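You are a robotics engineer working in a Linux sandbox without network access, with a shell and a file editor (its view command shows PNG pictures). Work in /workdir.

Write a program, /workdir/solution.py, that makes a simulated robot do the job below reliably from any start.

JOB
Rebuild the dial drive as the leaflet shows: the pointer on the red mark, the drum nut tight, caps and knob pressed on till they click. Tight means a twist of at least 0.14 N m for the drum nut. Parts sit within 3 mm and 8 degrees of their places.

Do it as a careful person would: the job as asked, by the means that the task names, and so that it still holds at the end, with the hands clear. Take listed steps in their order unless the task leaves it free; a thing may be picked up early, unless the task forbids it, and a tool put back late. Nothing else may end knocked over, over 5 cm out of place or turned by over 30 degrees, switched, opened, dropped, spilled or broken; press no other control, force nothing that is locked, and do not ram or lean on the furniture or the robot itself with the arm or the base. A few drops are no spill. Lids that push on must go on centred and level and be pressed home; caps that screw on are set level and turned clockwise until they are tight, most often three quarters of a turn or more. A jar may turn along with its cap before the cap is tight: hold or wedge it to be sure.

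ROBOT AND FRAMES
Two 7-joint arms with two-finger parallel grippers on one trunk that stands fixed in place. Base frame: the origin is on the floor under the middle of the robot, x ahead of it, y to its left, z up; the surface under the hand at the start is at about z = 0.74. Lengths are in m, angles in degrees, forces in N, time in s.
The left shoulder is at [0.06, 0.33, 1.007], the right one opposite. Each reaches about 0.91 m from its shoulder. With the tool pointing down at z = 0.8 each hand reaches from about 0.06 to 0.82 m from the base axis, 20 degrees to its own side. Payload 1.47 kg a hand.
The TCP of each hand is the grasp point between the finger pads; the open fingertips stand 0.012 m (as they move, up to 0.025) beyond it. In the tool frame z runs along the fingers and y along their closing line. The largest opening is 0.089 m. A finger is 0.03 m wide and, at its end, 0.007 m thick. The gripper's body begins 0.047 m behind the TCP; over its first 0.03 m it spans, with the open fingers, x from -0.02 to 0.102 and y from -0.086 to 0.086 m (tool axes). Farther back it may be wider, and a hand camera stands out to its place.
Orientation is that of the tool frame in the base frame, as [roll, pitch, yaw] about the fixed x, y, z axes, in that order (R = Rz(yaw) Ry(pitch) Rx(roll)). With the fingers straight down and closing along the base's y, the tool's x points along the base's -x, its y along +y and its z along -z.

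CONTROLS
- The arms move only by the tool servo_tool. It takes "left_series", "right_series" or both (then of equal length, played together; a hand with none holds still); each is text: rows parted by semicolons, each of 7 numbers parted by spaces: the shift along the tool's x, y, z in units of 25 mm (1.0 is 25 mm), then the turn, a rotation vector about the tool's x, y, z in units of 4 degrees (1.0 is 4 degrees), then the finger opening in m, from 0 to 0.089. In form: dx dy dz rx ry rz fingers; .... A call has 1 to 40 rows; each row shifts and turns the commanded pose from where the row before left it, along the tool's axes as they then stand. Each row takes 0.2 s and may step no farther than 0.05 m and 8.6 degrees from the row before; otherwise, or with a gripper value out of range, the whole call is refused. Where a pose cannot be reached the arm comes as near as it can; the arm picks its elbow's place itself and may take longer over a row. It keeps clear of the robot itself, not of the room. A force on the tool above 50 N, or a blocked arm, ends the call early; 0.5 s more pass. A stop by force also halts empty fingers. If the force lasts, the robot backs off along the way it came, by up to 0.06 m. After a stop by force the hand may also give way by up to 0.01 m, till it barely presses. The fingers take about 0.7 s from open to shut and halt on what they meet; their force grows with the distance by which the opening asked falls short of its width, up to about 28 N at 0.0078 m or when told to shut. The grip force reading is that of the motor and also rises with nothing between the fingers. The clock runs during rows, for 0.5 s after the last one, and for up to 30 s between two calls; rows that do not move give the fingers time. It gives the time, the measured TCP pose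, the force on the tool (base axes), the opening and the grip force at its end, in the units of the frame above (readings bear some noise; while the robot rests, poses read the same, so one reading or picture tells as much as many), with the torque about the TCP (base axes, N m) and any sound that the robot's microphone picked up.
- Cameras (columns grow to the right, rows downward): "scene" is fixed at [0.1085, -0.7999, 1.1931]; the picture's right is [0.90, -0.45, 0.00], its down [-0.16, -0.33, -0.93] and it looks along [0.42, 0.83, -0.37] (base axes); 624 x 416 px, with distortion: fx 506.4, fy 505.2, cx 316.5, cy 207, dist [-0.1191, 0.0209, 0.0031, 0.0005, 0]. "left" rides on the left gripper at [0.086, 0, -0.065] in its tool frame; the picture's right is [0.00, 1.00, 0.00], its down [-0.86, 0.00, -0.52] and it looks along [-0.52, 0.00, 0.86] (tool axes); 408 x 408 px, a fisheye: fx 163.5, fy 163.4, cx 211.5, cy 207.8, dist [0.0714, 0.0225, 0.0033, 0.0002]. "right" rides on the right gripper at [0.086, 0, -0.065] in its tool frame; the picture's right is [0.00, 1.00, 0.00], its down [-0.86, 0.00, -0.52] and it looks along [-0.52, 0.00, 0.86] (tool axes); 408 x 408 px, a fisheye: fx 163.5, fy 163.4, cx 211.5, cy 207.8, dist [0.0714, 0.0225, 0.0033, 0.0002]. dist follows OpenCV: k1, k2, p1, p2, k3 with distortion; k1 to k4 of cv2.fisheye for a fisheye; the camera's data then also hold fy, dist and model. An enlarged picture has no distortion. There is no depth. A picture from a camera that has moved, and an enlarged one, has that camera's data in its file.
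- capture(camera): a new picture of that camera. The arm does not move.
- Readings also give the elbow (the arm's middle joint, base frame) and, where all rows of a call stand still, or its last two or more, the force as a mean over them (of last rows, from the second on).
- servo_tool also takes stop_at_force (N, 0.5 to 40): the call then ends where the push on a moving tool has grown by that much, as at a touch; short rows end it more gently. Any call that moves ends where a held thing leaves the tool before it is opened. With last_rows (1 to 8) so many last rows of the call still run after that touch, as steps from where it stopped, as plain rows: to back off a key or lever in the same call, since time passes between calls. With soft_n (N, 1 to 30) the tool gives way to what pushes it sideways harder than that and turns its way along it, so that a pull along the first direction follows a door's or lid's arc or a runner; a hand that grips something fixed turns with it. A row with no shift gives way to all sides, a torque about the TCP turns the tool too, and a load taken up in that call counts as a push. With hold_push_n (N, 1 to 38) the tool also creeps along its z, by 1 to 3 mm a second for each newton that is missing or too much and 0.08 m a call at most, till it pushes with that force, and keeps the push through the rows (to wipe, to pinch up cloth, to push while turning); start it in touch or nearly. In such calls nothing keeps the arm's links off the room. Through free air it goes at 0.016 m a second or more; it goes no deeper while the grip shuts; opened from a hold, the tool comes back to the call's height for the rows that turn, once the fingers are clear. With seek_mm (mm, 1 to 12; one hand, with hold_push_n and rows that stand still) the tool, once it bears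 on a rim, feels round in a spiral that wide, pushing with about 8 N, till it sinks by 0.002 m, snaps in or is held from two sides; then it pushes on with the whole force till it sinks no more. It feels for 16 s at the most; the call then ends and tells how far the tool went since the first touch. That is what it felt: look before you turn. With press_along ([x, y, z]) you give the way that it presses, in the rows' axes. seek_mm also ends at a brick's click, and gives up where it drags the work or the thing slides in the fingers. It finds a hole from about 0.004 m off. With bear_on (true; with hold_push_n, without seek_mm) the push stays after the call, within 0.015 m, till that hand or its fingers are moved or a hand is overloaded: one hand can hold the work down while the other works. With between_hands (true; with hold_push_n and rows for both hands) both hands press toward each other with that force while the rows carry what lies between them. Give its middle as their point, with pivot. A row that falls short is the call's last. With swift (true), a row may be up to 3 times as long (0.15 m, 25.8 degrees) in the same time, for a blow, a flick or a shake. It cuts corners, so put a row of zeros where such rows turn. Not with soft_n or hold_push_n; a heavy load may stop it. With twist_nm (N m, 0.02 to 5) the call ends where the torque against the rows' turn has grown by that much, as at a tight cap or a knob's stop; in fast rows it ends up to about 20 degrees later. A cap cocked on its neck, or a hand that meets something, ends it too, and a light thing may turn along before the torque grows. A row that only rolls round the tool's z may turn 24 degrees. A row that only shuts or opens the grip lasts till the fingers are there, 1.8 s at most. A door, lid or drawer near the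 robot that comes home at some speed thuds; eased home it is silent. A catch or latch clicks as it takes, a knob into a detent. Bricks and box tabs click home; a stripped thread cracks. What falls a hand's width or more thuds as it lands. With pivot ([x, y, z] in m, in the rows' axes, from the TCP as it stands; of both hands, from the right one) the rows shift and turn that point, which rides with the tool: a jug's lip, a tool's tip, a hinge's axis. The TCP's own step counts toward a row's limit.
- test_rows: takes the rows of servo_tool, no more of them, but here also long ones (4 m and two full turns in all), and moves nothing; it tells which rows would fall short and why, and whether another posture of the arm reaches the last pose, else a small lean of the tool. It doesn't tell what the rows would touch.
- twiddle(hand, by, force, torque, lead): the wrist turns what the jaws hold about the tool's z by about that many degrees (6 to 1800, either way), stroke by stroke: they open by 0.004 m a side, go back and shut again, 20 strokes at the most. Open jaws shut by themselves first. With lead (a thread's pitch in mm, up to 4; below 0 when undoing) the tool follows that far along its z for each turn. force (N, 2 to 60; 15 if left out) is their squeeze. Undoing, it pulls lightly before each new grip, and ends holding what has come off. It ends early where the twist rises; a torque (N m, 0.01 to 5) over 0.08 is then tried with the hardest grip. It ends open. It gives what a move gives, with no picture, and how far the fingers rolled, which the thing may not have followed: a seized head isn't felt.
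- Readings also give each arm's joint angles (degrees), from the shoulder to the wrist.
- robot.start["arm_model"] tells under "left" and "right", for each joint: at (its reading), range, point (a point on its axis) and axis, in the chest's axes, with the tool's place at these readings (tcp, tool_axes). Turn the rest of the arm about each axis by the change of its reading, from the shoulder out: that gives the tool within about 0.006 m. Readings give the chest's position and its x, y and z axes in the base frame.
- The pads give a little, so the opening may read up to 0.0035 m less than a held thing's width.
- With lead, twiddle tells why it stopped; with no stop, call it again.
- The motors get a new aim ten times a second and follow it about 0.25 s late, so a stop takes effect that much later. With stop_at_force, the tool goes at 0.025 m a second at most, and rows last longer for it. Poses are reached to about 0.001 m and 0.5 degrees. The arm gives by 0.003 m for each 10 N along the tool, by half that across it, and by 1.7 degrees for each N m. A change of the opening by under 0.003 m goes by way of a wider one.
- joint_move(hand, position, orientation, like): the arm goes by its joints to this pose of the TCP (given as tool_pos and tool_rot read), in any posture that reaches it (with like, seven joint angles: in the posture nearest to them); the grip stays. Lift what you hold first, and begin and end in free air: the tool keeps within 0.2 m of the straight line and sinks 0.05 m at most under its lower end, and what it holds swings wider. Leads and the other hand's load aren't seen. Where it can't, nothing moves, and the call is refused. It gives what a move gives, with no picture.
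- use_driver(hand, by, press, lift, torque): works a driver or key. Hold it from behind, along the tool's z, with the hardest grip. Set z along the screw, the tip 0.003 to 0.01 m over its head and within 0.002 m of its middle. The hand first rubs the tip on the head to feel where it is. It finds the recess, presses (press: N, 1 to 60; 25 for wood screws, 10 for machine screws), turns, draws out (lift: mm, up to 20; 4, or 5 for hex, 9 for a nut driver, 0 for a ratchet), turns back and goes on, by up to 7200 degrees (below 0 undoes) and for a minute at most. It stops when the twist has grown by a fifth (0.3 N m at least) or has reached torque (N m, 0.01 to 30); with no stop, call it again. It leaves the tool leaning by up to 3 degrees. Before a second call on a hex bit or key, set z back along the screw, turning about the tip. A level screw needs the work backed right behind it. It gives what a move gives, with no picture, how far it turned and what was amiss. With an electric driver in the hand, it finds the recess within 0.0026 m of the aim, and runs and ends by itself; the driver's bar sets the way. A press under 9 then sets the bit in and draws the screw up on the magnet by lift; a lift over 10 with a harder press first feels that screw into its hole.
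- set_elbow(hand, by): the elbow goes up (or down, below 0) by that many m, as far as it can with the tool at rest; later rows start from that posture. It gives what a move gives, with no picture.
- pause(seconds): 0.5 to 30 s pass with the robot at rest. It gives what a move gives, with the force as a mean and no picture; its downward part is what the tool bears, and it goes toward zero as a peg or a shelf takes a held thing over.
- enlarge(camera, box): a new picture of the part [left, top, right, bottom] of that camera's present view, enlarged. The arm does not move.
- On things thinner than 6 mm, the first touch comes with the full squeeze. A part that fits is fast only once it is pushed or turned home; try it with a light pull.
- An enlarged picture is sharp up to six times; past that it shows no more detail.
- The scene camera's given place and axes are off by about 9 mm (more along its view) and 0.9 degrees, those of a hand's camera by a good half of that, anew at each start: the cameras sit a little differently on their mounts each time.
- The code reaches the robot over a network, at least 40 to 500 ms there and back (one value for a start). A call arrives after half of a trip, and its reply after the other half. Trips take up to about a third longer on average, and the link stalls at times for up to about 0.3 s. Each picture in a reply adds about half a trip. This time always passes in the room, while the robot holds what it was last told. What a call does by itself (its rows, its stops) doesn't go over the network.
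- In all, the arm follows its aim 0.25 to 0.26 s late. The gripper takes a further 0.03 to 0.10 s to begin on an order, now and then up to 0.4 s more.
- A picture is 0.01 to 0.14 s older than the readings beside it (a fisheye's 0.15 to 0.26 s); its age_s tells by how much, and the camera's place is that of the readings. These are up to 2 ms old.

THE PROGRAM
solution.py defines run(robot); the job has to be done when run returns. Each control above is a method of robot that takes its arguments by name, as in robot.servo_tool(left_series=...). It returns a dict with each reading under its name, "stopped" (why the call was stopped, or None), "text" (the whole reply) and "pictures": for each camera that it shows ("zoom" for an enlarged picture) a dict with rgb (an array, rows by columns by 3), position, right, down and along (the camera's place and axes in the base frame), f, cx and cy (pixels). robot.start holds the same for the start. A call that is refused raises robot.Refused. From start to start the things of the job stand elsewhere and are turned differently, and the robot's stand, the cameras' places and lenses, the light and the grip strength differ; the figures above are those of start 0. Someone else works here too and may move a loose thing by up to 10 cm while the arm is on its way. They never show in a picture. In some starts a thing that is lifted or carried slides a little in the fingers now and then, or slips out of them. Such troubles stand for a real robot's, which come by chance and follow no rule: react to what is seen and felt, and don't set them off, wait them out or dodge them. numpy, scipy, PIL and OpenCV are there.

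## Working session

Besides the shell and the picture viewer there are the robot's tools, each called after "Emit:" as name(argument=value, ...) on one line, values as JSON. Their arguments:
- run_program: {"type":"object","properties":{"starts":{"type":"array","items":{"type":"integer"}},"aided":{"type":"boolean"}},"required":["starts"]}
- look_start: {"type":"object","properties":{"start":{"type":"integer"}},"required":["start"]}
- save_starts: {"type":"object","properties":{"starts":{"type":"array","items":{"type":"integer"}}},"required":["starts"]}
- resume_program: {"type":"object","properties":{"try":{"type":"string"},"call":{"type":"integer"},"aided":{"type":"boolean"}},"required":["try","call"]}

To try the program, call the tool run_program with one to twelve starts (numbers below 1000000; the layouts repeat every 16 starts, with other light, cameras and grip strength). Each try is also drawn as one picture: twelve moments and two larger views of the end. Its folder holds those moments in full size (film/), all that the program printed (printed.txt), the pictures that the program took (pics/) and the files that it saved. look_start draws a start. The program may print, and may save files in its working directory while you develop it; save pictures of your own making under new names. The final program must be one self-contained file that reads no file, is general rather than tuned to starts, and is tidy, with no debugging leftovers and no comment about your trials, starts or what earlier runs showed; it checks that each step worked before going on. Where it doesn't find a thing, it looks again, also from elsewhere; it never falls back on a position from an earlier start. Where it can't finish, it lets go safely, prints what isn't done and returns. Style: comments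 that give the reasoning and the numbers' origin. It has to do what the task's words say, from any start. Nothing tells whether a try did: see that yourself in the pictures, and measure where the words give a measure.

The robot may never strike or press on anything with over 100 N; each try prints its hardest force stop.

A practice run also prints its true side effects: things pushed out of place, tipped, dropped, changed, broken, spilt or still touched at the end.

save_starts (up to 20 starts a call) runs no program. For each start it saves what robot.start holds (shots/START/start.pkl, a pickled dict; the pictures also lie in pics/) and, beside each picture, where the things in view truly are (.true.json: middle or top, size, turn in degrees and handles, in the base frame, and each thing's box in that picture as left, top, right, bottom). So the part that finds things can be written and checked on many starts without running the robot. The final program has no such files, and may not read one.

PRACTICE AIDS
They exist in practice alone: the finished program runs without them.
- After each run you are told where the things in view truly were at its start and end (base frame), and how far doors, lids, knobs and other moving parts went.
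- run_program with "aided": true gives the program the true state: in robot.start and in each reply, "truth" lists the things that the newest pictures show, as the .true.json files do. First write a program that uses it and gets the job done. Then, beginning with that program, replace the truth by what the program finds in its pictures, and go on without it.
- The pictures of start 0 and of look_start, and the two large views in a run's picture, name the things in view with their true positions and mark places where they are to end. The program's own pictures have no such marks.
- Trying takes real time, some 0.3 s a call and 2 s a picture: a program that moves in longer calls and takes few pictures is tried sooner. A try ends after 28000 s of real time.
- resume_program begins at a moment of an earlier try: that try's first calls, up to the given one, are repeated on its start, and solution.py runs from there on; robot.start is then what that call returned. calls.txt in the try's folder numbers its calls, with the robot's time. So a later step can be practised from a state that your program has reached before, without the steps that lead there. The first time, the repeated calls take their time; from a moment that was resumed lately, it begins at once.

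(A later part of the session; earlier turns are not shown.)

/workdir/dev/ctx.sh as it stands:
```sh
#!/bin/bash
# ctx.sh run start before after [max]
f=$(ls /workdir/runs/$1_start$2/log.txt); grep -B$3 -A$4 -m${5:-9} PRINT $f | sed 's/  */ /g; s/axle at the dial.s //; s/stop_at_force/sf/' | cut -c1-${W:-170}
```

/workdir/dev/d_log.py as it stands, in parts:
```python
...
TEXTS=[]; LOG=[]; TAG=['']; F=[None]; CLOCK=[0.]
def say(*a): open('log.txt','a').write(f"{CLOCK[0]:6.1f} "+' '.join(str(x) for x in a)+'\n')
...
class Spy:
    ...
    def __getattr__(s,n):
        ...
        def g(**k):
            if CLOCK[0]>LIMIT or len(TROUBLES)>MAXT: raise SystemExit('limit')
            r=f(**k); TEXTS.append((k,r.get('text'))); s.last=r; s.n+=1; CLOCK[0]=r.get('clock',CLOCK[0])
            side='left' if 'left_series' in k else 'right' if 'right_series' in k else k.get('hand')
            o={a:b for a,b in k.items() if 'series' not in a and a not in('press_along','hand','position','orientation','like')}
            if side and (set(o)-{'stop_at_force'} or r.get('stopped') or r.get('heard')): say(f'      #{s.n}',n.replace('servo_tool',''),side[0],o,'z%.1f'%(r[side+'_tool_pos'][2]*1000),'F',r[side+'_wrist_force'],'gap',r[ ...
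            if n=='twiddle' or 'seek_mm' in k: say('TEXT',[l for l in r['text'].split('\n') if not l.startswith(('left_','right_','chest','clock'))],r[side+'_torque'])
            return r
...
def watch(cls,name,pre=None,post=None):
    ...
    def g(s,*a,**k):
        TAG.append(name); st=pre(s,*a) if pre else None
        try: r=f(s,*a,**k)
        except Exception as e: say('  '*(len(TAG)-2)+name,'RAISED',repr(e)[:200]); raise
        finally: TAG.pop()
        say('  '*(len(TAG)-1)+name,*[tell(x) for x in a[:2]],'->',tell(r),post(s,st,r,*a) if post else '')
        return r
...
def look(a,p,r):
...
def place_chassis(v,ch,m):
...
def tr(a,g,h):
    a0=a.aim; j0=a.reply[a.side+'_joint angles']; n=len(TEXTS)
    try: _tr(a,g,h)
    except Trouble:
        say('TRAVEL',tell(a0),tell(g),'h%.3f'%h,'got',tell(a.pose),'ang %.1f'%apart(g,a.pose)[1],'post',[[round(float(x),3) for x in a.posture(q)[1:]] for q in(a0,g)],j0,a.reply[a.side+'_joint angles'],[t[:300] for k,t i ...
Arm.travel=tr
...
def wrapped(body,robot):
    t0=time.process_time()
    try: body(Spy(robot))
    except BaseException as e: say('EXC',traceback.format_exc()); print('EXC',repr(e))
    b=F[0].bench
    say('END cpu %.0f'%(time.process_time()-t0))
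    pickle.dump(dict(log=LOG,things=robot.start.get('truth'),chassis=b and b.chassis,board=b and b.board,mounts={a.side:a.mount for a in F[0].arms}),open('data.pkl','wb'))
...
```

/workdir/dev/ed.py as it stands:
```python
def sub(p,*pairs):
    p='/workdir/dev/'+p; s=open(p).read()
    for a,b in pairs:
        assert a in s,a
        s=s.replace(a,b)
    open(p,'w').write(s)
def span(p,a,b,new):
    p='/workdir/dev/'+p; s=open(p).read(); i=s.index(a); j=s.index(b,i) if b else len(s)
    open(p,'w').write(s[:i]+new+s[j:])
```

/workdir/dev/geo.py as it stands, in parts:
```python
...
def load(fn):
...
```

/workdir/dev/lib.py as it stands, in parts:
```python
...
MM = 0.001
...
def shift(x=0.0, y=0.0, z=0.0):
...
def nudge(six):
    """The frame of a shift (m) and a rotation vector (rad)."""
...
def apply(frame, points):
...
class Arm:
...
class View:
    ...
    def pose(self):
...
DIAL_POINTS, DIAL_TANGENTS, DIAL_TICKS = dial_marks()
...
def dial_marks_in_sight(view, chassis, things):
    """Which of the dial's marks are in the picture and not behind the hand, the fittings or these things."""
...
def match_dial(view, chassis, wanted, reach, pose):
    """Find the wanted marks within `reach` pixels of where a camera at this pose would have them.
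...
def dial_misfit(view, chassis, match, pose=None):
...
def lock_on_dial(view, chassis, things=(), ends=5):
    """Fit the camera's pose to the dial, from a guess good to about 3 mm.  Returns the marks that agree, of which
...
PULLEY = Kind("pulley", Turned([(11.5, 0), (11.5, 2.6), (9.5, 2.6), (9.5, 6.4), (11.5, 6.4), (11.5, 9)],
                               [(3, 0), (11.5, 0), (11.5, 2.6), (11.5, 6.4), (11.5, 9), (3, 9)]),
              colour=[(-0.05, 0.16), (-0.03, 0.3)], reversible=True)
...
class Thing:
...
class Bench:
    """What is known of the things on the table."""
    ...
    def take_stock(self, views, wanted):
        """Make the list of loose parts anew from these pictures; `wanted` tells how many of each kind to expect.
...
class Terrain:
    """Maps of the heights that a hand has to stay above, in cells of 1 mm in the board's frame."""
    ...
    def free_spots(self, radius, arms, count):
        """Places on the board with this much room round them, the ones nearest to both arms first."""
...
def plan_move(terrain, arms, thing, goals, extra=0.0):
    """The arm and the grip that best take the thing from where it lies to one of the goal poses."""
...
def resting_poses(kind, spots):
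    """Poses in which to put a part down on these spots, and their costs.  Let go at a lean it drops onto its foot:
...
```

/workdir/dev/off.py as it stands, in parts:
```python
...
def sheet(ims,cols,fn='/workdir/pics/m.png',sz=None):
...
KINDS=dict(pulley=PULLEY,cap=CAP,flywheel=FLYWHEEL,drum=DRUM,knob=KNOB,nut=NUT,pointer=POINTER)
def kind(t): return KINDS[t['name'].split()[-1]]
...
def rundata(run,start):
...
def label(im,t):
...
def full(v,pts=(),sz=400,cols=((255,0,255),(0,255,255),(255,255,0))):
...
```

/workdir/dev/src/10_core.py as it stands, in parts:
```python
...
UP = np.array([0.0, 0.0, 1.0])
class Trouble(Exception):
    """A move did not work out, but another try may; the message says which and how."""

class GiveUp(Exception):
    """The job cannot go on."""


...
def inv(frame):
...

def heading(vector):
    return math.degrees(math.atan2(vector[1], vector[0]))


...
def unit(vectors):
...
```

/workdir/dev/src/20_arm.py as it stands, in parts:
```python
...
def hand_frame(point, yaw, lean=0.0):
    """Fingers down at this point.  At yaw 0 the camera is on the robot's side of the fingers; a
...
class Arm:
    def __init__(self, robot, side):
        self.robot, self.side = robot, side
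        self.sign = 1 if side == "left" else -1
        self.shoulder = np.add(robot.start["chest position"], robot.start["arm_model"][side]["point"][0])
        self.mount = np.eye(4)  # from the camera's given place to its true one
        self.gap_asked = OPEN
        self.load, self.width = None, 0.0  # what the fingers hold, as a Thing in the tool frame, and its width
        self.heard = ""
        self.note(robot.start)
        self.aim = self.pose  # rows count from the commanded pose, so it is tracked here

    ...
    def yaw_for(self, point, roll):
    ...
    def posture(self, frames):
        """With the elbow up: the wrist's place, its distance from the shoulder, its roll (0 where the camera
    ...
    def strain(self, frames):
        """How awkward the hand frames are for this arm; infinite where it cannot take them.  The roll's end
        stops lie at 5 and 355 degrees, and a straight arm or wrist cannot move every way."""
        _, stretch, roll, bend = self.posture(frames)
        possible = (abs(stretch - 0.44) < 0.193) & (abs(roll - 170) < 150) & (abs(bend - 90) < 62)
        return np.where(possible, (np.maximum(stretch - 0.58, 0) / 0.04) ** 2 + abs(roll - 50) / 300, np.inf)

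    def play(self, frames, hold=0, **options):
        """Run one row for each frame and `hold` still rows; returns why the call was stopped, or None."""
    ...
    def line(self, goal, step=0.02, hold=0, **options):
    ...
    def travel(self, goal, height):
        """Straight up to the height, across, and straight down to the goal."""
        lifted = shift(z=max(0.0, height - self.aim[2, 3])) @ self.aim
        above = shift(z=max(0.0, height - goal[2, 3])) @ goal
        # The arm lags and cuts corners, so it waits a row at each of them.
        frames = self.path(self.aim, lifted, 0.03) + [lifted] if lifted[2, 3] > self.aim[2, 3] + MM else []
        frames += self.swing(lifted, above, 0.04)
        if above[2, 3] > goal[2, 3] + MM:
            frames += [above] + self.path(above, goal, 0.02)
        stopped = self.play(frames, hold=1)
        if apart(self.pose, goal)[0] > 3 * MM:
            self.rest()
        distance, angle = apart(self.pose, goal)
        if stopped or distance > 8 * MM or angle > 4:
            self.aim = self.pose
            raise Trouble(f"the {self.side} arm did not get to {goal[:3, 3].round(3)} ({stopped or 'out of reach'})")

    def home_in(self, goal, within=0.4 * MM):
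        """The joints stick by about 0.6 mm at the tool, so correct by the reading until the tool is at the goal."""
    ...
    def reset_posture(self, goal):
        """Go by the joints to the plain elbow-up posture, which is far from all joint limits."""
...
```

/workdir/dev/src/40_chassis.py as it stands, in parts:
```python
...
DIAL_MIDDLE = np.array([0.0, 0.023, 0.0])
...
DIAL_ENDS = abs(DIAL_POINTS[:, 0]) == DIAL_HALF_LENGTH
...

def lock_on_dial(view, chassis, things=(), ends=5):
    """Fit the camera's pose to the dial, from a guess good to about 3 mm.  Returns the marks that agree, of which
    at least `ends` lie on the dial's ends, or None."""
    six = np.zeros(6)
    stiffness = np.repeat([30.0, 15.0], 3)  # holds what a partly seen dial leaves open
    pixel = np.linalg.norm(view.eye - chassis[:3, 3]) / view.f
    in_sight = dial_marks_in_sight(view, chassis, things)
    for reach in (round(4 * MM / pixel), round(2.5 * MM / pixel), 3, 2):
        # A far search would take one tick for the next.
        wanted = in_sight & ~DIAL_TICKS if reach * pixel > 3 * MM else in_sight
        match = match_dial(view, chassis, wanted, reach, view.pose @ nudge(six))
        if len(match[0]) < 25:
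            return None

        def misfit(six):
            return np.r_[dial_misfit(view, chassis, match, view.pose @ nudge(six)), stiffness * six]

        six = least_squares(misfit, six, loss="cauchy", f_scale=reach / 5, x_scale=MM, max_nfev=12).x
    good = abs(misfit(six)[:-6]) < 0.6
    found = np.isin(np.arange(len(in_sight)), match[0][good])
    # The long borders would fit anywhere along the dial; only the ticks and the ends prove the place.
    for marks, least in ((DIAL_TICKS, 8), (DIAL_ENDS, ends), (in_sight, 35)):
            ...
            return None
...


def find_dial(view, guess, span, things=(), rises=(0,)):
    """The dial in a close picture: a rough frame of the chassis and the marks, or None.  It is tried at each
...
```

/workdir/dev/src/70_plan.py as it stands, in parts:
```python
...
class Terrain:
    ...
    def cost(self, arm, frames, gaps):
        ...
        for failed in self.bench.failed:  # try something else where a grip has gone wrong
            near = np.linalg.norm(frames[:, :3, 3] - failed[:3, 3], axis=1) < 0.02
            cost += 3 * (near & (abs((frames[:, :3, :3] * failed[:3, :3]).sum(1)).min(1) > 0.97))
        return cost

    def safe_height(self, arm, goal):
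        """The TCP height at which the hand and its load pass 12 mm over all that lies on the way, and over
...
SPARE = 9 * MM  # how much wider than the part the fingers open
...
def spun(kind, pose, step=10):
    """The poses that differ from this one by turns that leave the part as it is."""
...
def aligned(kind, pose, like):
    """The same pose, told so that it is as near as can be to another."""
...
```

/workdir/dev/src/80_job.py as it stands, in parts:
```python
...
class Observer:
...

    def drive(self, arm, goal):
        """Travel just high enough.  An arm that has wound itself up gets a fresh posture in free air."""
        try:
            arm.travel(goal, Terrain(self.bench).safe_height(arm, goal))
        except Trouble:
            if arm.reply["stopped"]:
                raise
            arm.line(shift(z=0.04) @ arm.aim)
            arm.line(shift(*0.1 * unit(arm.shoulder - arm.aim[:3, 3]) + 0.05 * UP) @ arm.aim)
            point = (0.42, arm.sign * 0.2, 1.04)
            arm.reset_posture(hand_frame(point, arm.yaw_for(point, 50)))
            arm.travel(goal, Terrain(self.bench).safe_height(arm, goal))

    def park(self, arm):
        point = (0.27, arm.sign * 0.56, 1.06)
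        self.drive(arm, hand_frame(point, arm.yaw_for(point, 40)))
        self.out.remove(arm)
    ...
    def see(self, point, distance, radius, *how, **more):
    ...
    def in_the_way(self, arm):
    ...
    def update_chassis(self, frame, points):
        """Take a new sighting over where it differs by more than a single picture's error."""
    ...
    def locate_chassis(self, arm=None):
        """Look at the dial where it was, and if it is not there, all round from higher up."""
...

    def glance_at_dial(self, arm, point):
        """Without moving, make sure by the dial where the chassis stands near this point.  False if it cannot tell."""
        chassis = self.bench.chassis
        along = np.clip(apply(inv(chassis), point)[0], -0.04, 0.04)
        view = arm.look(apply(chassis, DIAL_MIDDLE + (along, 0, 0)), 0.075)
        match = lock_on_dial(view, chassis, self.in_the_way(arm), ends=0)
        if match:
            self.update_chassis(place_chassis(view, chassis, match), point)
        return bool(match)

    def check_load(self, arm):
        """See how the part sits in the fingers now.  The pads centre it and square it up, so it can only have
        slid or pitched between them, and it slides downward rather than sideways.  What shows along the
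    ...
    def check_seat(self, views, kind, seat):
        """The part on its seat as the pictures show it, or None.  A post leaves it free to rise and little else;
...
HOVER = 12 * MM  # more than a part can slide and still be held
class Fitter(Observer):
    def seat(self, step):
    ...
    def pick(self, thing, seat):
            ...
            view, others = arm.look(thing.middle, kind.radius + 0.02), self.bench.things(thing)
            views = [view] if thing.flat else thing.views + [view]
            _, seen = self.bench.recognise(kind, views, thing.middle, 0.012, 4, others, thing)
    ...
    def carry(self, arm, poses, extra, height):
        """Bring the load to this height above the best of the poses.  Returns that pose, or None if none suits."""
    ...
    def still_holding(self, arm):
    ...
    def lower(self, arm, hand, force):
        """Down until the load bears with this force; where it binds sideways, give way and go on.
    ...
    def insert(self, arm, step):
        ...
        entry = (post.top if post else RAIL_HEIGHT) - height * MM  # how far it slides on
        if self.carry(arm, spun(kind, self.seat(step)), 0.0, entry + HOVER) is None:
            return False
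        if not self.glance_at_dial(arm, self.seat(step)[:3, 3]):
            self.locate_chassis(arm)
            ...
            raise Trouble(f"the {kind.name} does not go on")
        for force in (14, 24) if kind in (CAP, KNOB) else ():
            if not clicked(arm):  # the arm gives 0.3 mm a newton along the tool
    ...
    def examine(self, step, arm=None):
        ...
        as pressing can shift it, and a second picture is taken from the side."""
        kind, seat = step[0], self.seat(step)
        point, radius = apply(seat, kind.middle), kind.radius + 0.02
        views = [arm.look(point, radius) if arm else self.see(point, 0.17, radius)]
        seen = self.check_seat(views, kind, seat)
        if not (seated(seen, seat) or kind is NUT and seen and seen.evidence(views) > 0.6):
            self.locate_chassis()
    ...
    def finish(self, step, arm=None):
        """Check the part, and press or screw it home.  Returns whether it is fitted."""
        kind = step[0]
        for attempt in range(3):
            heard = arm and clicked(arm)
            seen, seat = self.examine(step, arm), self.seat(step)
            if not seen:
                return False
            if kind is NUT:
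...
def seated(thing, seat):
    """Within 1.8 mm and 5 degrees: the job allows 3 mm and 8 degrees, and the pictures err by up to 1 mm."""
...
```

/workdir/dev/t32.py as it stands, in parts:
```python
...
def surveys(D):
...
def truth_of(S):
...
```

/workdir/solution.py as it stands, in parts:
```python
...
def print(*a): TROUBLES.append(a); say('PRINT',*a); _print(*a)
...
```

```bash
cd /workdir; ls runs | tail -10; ls -la runs/018* 2>/dev/null | head -20; df -h /workdir | tail -1; du -sh runs; free -m; python3 -c "import runpy; runpy.run_path('solution.py'); print('loads')"
```

```text
017_start39
017_start42
018_start32
018_start33
018_start35
018_start37
018_start41
018_start45
018_start46
018_start47
runs/018_start32:
total 148
drwxr-xr-x  4 agent agent   4096 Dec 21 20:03 .
drwxr-xr-x 52 agent agent   4096 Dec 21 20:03 ..
drwxr-xr-x  2 agent agent  20480 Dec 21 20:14 .link
-rw-r--r--  1 agent agent   7511 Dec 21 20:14 log.txt
drwxr-xr-x  2 agent agent   4096 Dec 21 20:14 pics
-rw-r--r--  1 agent agent    120 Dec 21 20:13 printed.txt
-rw-r--r--  1 agent agent 100028 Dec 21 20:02 solution.py

runs/018_start33:
total 148
drwxr-xr-x  4 agent agent   4096 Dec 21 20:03 .
drwxr-xr-x 52 agent agent   4096 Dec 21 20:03 ..
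drwxr-xr-x  2 agent agent  20480 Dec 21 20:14 .link
-rw-r--r--  1 agent agent  11656 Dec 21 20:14 log.txt
drwxr-xr-x  2 agent agent   4096 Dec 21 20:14 pics
-rw-r--r--  1 agent agent      0 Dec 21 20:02 printed.txt
-rw-r--r--  1 agent agent 100028 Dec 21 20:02 solution.py

/dev/vda        252G  2.9G   79G   4% /
1.5G	runs
               total        used        free      shared  buff/cache   available
Mem:            3987         358        3378          13         478        3628
Swap:              0           0           0
loads
```

```bash
cd /workdir; for d in runs/018*; do echo $d $(stat -c %y $d/log.txt | cut -c12-19) $(tail -1 $d/log.txt | cut -c1-60); cat $d/printed.txt; done; ps aux --sort=-rss | head -5 | cut -c1-150; dmesg 2>/dev/null | tail -3; du -sh runs/017_start36/* runs/017_start36/.link
```

```text
runs/018_start32 20:14:24 588.0 locate_chassis -> None
pulley: no grip on the pulley holds up at a closer look; looking again
pulley: the pulley does not go on; looking again
runs/018_start33 20:14:20 635.7 check_load l -> moved [-0.2 -0. 0.2] pitch 0.4
runs/018_start35 20:14:26 673.8 plan <pointer [ 485.7 -241.8 759.9] t0F> [622.5
cap: the cap is not where it was; looking again
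runs/018_start37 20:14:21 539.5 check_load r -> moved [-0.6 -0.2 1.1] pitch 0.1
runs/018_start41 20:14:25 553.4 plan <knob [ 293.4 -211.4 750.7] t0F> [ 570.8 -2
runs/018_start45 20:14:21 632.4 glance_at_dial l -> False
pointer: the left arm did not get to [ 0.33 -0.24  0.81] (out of reach); looking again
runs/018_start46 20:14:22 567.5 recognise 1 (0.7941 <pointer [ 454.2 -170.9 74
cap: the cap is not where it was; looking again
runs/018_start47 20:14:25 609.2 locate_chassis -> None
cap: the cap is not where it was; looking again
pointer: the pointer slipped out of the fingers; looking again
USER       PID %CPU %MEM    VSZ   RSS TTY      STAT START   TIME COMMAND
root         1  0.5  0.3  67348 13320 ?        S<Ll 17:10   1:02 /process_api --firecracker-init --addr 0.0.0.0:2024 --max-ws-buffer-size 32768 --bloc
agent      447  0.0  0.1   6072  5084 ?        Ss   17:10   0:00 bash /dev/fd/3
agent     4067  0.0  0.1   7112  4224 ?        R    20:15   0:00 ps aux --sort=-rss
20K	runs/017_start36/calls.txt
77M	runs/017_start36/data.pkl
2.9M	runs/017_start36/film
1.4M	runs/017_start36/film.png
28K	runs/017_start36/log.txt
33M	runs/017_start36/pics
4.0K	runs/017_start36/printed.txt
100K	runs/017_start36/solution.pydu: cannot access 'runs/017_start36/.link': No such file or directory
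```

```bash
cd /workdir; cat > dev/t34.py <<'E'
from t32 import *
import resource
def rss(t): print(t,resource.getrusage(resource.RUSAGE_SELF).ru_maxrss//1024)
rss('import')
D=pickle.load(open('/workdir/runs/013_start46/data.pkl','rb')); rss('load')
D=rundata(13,46); rss('views')
for k in KINDS.values(): k.surface; k.templates; rss(k.name)
S=surveys(D)[0]; b=Bench(S[0]['chassis'],D['board']); V=[e['view'] for e in S]
b.take_stock(V,collections.Counter(kind(t) for t in truth_of(S))); rss('stock')
class R: pass
rb=R(); rb.start=pickle.load(open('/workdir/shots/0/start.pkl','rb')); A=[(Arm(rb,s),0) for s in('left','right')]
T=Terrain(b); rss('terrain')
th=[t for t in b.loose if t.shape is PULLEY][0]
P,C=resting_poses(PULLEY,T.free_spots(.02,[a for a,_ in A],4)); plan_move(T,A,th,P,C); rss('plan')
E
cd dev; python3 t34.py | tr '\n' ' '; cd ..; echo; W=130 dev/ctx.sh 018 32 16 0 1;  W=130 dev/ctx.sh 018 35 4 0;  W=130 dev/ctx.sh 018 46 4 0; W=130 dev/ctx.sh 018 47 5 0; grep -h TRAVEL runs/018*/log.txt | cut -c1-260
```

```text
import 103 load 111 views 198 pulley 198 cap 198 flywheel 198 drum 198 knob 198 nut 198 pointer 251 stock 346 terrain 346 plan 349 
 299.6 do (pulley middle axle 6) -> None [array([ 29, 45, -12, 76, 10, 60, -139])]
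 304.9 recognise 1 (0.744 <pulley [442.1 175.8 744.8] t0F>)
 304.9 inspect <pulley [442.5 176.6 744.5] t28> -> <pulley [442.1 175.8 744.8] t0F> 
 304.9 plan <pulley [442.1 175.8 744.8] t0F> [732.9 23. 777.3] -> (Plan 8.4r w23 a20 h20 r120 x-9 True) 
 317.2 recognise 1 (0.6416 <pulley [441.8 174.7 744.4] t25>)
 324.3 recognise 1 (0.8201 <pulley [442.1 175.9 744.8] t0F>)
 324.3 inspect <pulley [441.8 174.7 744.4] t25> -> <pulley [442.1 175.9 744.8] t0F> 
 324.3 plan <pulley [442.1 175.9 744.8] t0F> [732.9 23. 777.3] -> (Plan 8.5r w23 a20 h20 r130 x-9 True) 
 337.3 recognise 1 (0.4781 <pulley [442.1 174.7 743.7] t24>)
 344.5 recognise 1 (0.7734 <pulley [442.2 176. 744.8] t0F>)
 344.5 inspect <pulley [442.1 174.7 743.7] t24> -> <pulley [442.2 176. 744.8] t0F> 
 344.5 plan <pulley [442.2 176. 744.8] t0F> [732.9 23. 777.3] -> (Plan 8.4r w23 a160 h20 r128 x-10 True) 
 357.3 recognise 1 (0.5539 <pulley [441.9 174.6 744.8] t28>)
 364.5 recognise 1 (0.7987 <pulley [442.3 176.1 744.8] t0F>)
 364.5 inspect <pulley [441.9 174.6 744.8] t28> -> <pulley [442.3 176.1 744.8] t0F> 
 364.5 pick RAISED Trouble('no grip on the pulley holds up at a closer look')
 364.5 PRINT pulley: no grip on the pulley holds up at a closer look; looking again
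 485.3 do (cap middle axle 15) -> None [array([ 26, 47, 3, 75, -8, 47, -153])]
 485.3 plan <cap [441.2 233.8 757.4] t0F> [665.1 102.8 786.4] -> (Plan 1.8l w13 a0 h0 r52 x-0 True) 
 499.0 recognise 1 (0.08613 <cap [424.4 236. 757.4] t70>)
 499.0 pick RAISED Trouble('the cap is not where it was')
 499.0 PRINT cap: the cap is not where it was; looking again
 299.5 do (pulley high end 6) -> None [array([ 44, 36, -19, 95, 2, 47, -116])]
 299.5 plan <cap [ 529.9 -243.4 757.2] t0F> [ 610. -155.9 786.2] -> (Plan 1.8r w13 a0 h0 r45 x-0 True) 
 312.1 recognise 1 (0.04491 <cap [ 529.6 -248.2 756.6] t110>)
 312.1 pick RAISED Trouble('the cap is not where it was')
 312.1 PRINT cap: the cap is not where it was; looking again
 302.4 finish (pulley low end 6) l -> True 
 302.4 do (pulley low end 6) -> None [array([ 52, 20, -31, 119, 16, 44, -118])]
 302.4 plan <cap [622. 178.2 757.8] t0F> [529.8 -87.7 786.8] -> (Plan 1.2l w13 a0 h0 r55 x-0 True) 
 307.5 recognise 1 (0.06731 <cap [628.9 184.3 758. ] t112>)
 307.5 pick RAISED Trouble('the cap is not where it was')
 307.5 PRINT cap: the cap is not where it was; looking again
--
 564.7 chassis seen [0.34 0.69] -0.01 145
 564.7 locate_chassis l -> None 
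 571.2 #334 l {} z854.8 F [1.2, -0.4, 0.1] gap 0.0003 stopped in row 26 (left hand): the held thing left the tool; the commanded p
 572.5 TRAVEL [485.2 25.6 886.6] [526.4 80.4 828.2] h0.843 got [515.1 65.2 854.8] ang 80.6 post [[0.464, 31.231, 66.396], [0.458, 
 588.4 insert RAISED Trouble('the pointer slipped out of the fingers')
 588.4 PRINT pointer: the pointer slipped out of the fingers; looking again
 430.2 TRAVEL [675.6 -18.3 927.7] [567.3 -36.1 941.3] h0.812 got [562.9 -42.1 933.5] ang 0.1 post [[0.58, 64.427, 63.124], [0.57, 67.341, 80.942]] [26.7, 37.5, 0.9, 77.2, 11.5, 49.3, -117.7] [32.3, 31.0, 1.4, 80.9, 9.5, 67.0, -113.8] ['clock: 429.0\nleft_tool_
 446.5 TRAVEL [ 342.3 -243.1  829.1] [ 325.7 -244.   815.3] h0.829 got [ 329.2 -242.3  828.5] ang 69.7 post [[0.567, 30.081, 70.691], [0.515, 300.973, 66.52]] [63.0, 40.4, 1.1, 82.2, -1.0, 57.4, -149.4] [117.8, 51.3, -52.5, 100.2, -5.3, 35.4, 17.9] ['clock: 44
 459.6 TRAVEL [ 420.  200. 1040.] [ 325.7 -244.   815.3] h0.825 got [ 339.4 -177.3  857. ] ang 28.7 post [[0.415, 50.0, 88.198], [0.515, 300.973, 66.52]] [22.8, -18.7, -2.5, 123.8, -0.8, 75.0, -129.2] [48.6, 31.8, 33.4, 108.6, -79.2, 70.2, 100.8] ['clock: 458.
 572.5 TRAVEL [485.2  25.6 886.6] [526.4  80.4 828.2] h0.843 got [515.1  65.2 854.8] ang 80.6 post [[0.464, 31.231, 66.396], [0.458, 299.319, 58.478]] [151.2, -77.1, -80.5, 106.2, -75.0, 95.0, -105.0] [145.8, -61.2, -95.0, 108.1, -63.7, 77.0, 80.2] ['clock: 57
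```

```bash
cd /workdir/dev; cat > t35.py <<'E'
from off import *
ims=[]
for st in(34,37,38,39,42):
    D=rundata(17,st); out=[]
    for e in D['log']:
        if e['tag']=='glance_at_dial' and abs(e['chassis'][2,3]-.771)<.002:
            v=e['view']; ch=e['chassis']; fitted=[Thing(kind(t),shift(*t['centre']-kind(t).middle)) for t in e['truth'] if t['name'].split()[-1] in KINDS and .775<t['centre'][2]<.805 and 'pointer' not in t['name']]
            s=dial_marks_in_sight(v,ch,[e['held']]+fitted); m=lock_on_dial(v,ch,[e['held']]+fitted,0)
            out.append(f"{'+' if m else '-'}{(s&DIAL_TICKS).sum()}/{s.sum()}")
            if not m and (s&DIAL_TICKS).sum()>=8: ims.append(label(full(v,[apply(ch,DIAL_POINTS[s])],300),f"{st} {e['t']:.0f}"))
    print(st,*out)
sheet(ims[:8],4)
E
python3 t35.py
```

```text
34 -32/98 -31/92 -18/64 -32/107 +40/131 +20/71 +34/114 +12/71 +18/47 -0/3 +21/53 -10/29
37 +32/108 +32/107 +14/54 -7/40 +34/112 +21/68 +36/119
38 -2/35 -0/32 +14/56 +34/112 +40/131 +19/56 +34/115 -22/74 +18/51 -0/1 +22/59 -12/30
39 +34/114 +18/58 -36/115 +34/112 +34/113 +17/68 +42/145 +10/68 +24/71 -0/5 -0/4 +26/76 +20/53
42 +32/107 +14/47 +34/112 +32/107 +32/108 +34/113 +16/61 +34/114 +10/66 -20/58 -0/1 -22/62 +11/40
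```

View /workdir/pics/m.png

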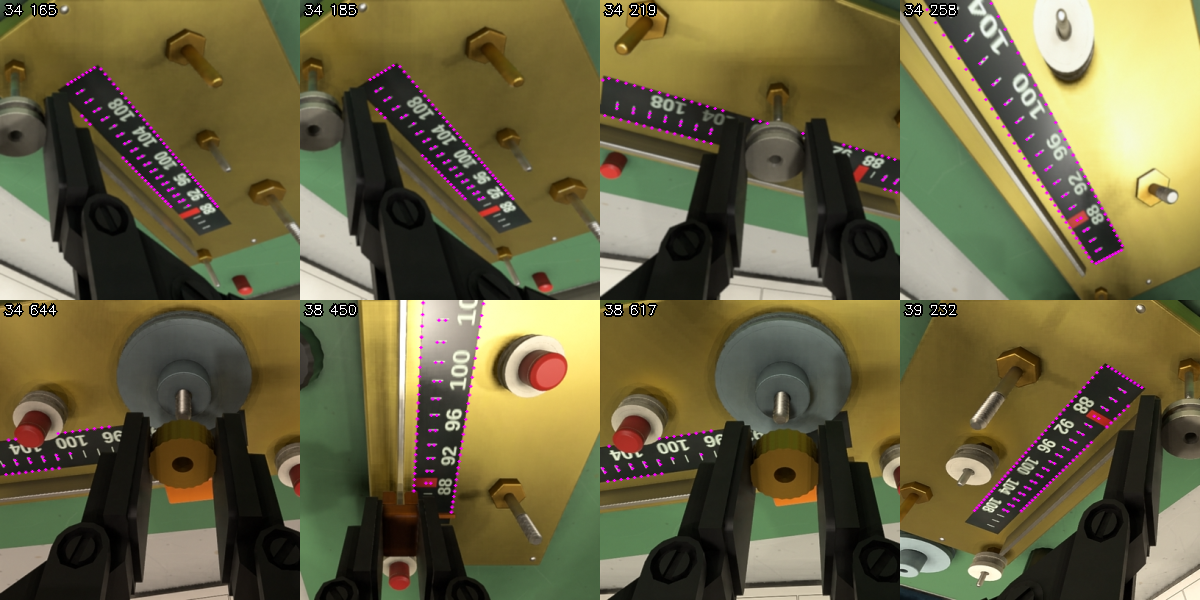

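```bash
cd /workdir/dev; cat > t36.py <<'E'
from off import *
def lock(view, chassis, things=(), ends=0, sched=0, tol=.6):
    six = np.zeros(6); stiffness = np.repeat([30.0, 15.0], 3)
    pixel = np.linalg.norm(view.eye - chassis[:3, 3]) / view.f
    in_sight = dial_marks_in_sight(view, chassis, things)
    for reach in (round(4 * MM / pixel), round(2.5 * MM / pixel), 3, 2)[sched:]:
        wanted = in_sight & ~DIAL_TICKS if reach * pixel > 3 * MM else in_sight
        match = match_dial(view, chassis, wanted, reach, view.pose @ nudge(six))
        if len(match[0]) < 25: return 'few%d'%len(match[0])
        def misfit(six): return np.r_[dial_misfit(view, chassis, match, view.pose @ nudge(six)), stiffness * six]
        six = least_squares(misfit, six, loss="cauchy", f_scale=reach / 5, x_scale=MM, max_nfev=12).x
    good = abs(misfit(six)[:-6]) < tol
    found = np.isin(np.arange(len(in_sight)), match[0][good])
    return f"t{(found&DIAL_TICKS).sum()}/{(in_sight&DIAL_TICKS).sum()} a{found.sum()}/{len(match[0])}/{in_sight.sum()} {np.linalg.norm(six[:3])*1000:.0f}mm"
for st in(34,38,39,42):
    D=rundata(17,st); out=[]
    for e in D['log']:
        if e['tag']=='glance_at_dial' and abs(e['chassis'][2,3]-.771)<.002:
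            v=e['view']; ch=e['chassis']; fitted=[Thing(kind(t),shift(*t['centre']-kind(t).middle)) for t in e['truth'] if t['name'].split()[-1] in KINDS and .775<t['centre'][2]<.805 and 'pointer' not in t['name']]
            th=[e['held']]+fitted
            s=dial_marks_in_sight(v,ch,th); m=lock_on_dial(v,ch,th,0)
            if not m and (s&DIAL_TICKS).sum()>=8: print(st,int(e['t']),*[lock(v,ch,th,0,k)+' |' for k in(0,1,2)])
E
python3 t36.py
```

```text
34 165 t32/32 a92/98/98 5mm | t32/32 a92/98/98 4mm | t32/32 a92/98/98 5mm |
34 185 t31/31 a85/92/92 4mm | t31/31 a85/92/92 4mm | t31/31 a85/92/92 4mm |
34 219 t17/18 a61/61/64 1mm | t17/18 a61/61/64 1mm | t17/18 a61/61/64 1mm |
34 258 t30/32 a100/104/107 9mm | t30/32 a100/104/107 9mm | t30/32 a100/104/107 9mm |
34 644 few19 | t10/10 a28/28/29 1mm | t10/10 a28/28/29 1mm |
38 450 t0/22 a49/49/74 0mm | t19/22 a67/68/74 5mm | t17/22 a65/66/74 5mm |
38 616 few18 | t11/12 a28/29/30 2mm | t11/12 a28/29/30 2mm |
39 232 t34/36 a109/113/115 3mm | t34/36 a109/113/115 3mm | t34/36 a108/113/115 3mm |
42 691 t0/20 a36/37/58 1mm | t20/20 a58/58/58 1mm | t20/20 a58/58/58 1mm |
42 789 t0/22 a37/37/62 0mm | t22/22 a62/62/62 1mm | t22/22 a62/62/62 1mm |
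```

```bash
cd /workdir/dev; python3 - <<'E'
from ed import *
span('src/40_chassis.py',"def lock_on_dial","def find_dial",'''def lock_on_dial(view, chassis, things=(), rough=True):
    """Fit the camera's pose to the dial, from a guess good to 2 mm or, if rough, 4 mm.  Returns the marks that
    agree, or None."""
    six = np.zeros(6)
    stiffness = np.repeat([30.0, 15.0], 3)  # holds what a partly seen dial leaves open
    pixel = np.linalg.norm(view.eye - chassis[:3, 3]) / view.f
    in_sight = dial_marks_in_sight(view, chassis, things)
    # A far search would take one tick for the next, so it goes by the border alone.
    passes = [(round(4 * MM / pixel), in_sight & ~DIAL_TICKS)] * rough
    for reach, wanted in passes + [(round(2.5 * MM / pixel), in_sight), (3, in_sight), (2, in_sight)]:
        match = match_dial(view, chassis, wanted, reach, view.pose @ nudge(six))
        if len(match[0]) < 25:
            return None

        def misfit(six):
            return np.r_[dial_misfit(view, chassis, match, view.pose @ nudge(six)), stiffness * six]

        six = least_squares(misfit, six, loss="cauchy", f_scale=reach / 5, x_scale=MM, max_nfev=12).x
    good = abs(misfit(six)[:-6]) < 0.6
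    found = np.isin(np.arange(len(in_sight)), match[0][good])
    # The long borders would fit anywhere along the dial; only the ticks and the ends prove the place.
    for marks, least in [(DIAL_TICKS, 8), (in_sight, 25)] + [(DIAL_ENDS, 5)] * rough:
        if (found & marks).sum() < max(least, 0.65 * (in_sight & marks).sum()):
            return None
    return tuple(item[good] for item in match)


''')
sub('src/10_core.py',('class GiveUp(','''class OutOfReach(Trouble):
    """The arm stopped short without meeting anything."""


class GiveUp('''))
sub('src/20_arm.py',('''            raise Trouble(f"the {self.side} arm did not get to {goal[:3, 3].round(3)} ({stopped or 'out of reach'})")
''','''            if stopped:
                raise Trouble(f"the {self.side} arm was halted ({stopped})")
            raise OutOfReach(f"the {self.side} arm did not get to {goal[:3, 3].round(3)}")
'''),('''        self.heard = ""
''','''        self.heard = ""
        self.unreached = []  # hand frames that it could not take after all
'''),('''        return np.where(possible, (np.maximum(stretch - 0.58, 0) / 0.04) ** 2 + abs(roll - 50) / 300, np.inf)
''','''        for frame in self.unreached:
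            possible &= ~alike(frames, frame, 0.06, 35)
        # Reaching far across the chest, the arm has to dodge the robot itself.
        across = self.sign * np.degrees(np.arctan2(*(self.shoulder - frames[..., :3, 3]).T[1::-1] * [[1], [-1]]))
        cost = (np.maximum(stretch - 0.58, 0) / 0.04) ** 2 + abs(roll - 50) / 300 + np.maximum(across - 52, 0) / 4
        return np.where(possible, cost, np.inf)
'''))
sub('src/20_arm.py',('''        across = self.sign * np.degrees(np.arctan2(*(self.shoulder - frames[..., :3, 3]).T[1::-1] * [[1], [-1]]))
''','''        x, y, _ = (frames[:, :3, 3] - self.shoulder).T
        across = -self.sign * np.degrees(np.arctan2(y, x))
'''))
sub('src/10_core.py',('def heading(','''def alike(frames, frame, distance, angle):
    """Which of the frames lie within this distance and angle of the one."""
    near = np.linalg.norm(frames[:, :3, 3] - frame[:3, 3], axis=1) < distance
    return near & ((frames[:, :3, :3] * frame[:3, :3]).sum((1, 2)) > 1 + 2 * math.cos(math.radians(angle)))


def heading('''))
span('src/70_plan.py',"            near = np.linalg.norm(frames","        return cost\n","            cost += 3 * alike(frames, failed, 0.02, 15)\n")
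span('src/80_job.py',"    def drive(self","    def park(",'''    def drive(self, arm, goal):
        """Travel just high enough.  An arm that falls short twice has wound itself up and gets a fresh posture."""
        for attempt in range(3):
            try:
                return arm.travel(goal, Terrain(self.bench).safe_height(arm, goal))
            except OutOfReach:
                if attempt == 2:
                    arm.unreached.append(goal)
                    raise
            if attempt == 1:
                arm.line(shift(z=0.04) @ arm.aim)
                arm.line(shift(*0.1 * unit(arm.shoulder - arm.aim[:3, 3]) + 0.05 * UP) @ arm.aim)
                point = (0.42, arm.sign * 0.2, 1.04)
                arm.reset_posture(hand_frame(point, arm.yaw_for(point, 50)))

''')
span('src/80_job.py',"    def glance_at_dial","    def check_load",'''    def glance_at_dial(self, arm, point):
        """Check without moving where the chassis stands near this point.  False if enough of the dial should be
        in sight, and is not."""
        chassis, things = self.bench.chassis, self.in_the_way(arm)
        along = np.clip(apply(inv(chassis), point)[0], -0.04, 0.04)
        view = arm.look(apply(chassis, DIAL_MIDDLE + (along, 0, 0)), 0.075)
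        match = lock_on_dial(view, chassis, things, rough=False)
        if match:
            self.update_chassis(place_chassis(view, chassis, match), point)
        return bool(match) or (dial_marks_in_sight(view, chassis, things) & DIAL_TICKS).sum() < 14

''')
span('src/80_job.py',"        if self.carry(arm, spun(kind, self.seat(step)), 0.0, entry + HOVER) is None:\n            return False\n        if not self.glance","        for force in (14, 24)",'''        lost = False
        for attempt in range(5):
            if lost:
                self.locate_chassis(arm)
            if self.carry(arm, spun(kind, self.seat(step)), 0.0, entry + HOVER) is None:
                return False
            if not self.glance_at_dial(arm, self.seat(step)[:3, 3]) and not lost:
                lost = True
                continue
            if not self.check_load(arm):
                raise Trouble(f"the {kind.name} does not sit in the fingers as it was taken")
            hand = aligned(kind, self.seat(step), arm.pose @ arm.load.pose) @ inv(arm.load.pose)
            if Terrain(self.bench).cost(arm, hand[None], (arm.width, arm.width + SPARE))[0] == np.inf:
                lost = False
                continue
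            above = shift(z=entry + 3 * MM) @ hand
            arm.line(shift(z=HOVER - 3 * MM) @ above)
            arm.line(above, 0.004, stop_at_force=5)
            arm.home_in(above, 0.4 * MM)
            arm.heard = ""
            left = self.lower(arm, hand, 5)
            if left > entry - 3 * MM and attempt:
                arm.play([], hold=2, hold_push_n=8, seek_mm=4, press_along=(-arm.pose[2, :3]).tolist())
                arm.aim = arm.pose
                left = self.lower(arm, hand, 5)
            self.still_holding(arm)
            if left < entry - 3 * MM and arm.reply["stopped"]:
                break
            arm.line(shift(z=entry + HOVER - left) @ arm.aim, 0.005, hold=1)
            lost = not lost
        else:
            raise Trouble(f"the {kind.name} does not go on")
''')
sub('src/80_job.py',("views = [view] if thing.flat else thing.views + [view]","views = thing.views[-2:] + [view]"),
('''        kind, seat = step[0], self.seat(step)
        point, radius = apply(seat, kind.middle), kind.radius + 0.02
        views = [arm.look(point, radius) if arm else self.see(point, 0.17, radius)]
        seen = self.check_seat(views, kind, seat)
        if not (seated(seen, seat) or''','''        kind = step[0]
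        point, radius = apply(self.seat(step), kind.middle), kind.radius + 0.02
        views = [arm.look(point, radius) if arm else self.see(point, 0.17, radius)]
        self.glance_at_dial(views[0].arm, point)
        seen = self.check_seat(views, kind, self.seat(step))
        if not (seated(seen, self.seat(step)) or'''))
sub('d_log.py',("say('END cpu %.0f'%(time.process_time()-t0))","import resource; say('END cpu %.0f rss %d'%(time.process_time()-t0,resource.getrusage(0).ru_maxrss//1024))"),(",[t[:300] for k,t in TEXTS[n:n+1]]); raise","); raise"),("TEXTS.append((k,r.get('text'))); ",""))
E
./build.sh d_log.py; python3 t30.py 2>&1 | head -3; rm -rf ../runs/018*/pics ../runs/01[4-6]*/pics
```

```text
6.936636705714134e-11
6.915280657104867e-11
39 pulley 0.82 True 0 [-0.57  0.11  1.32] 0.5s
```

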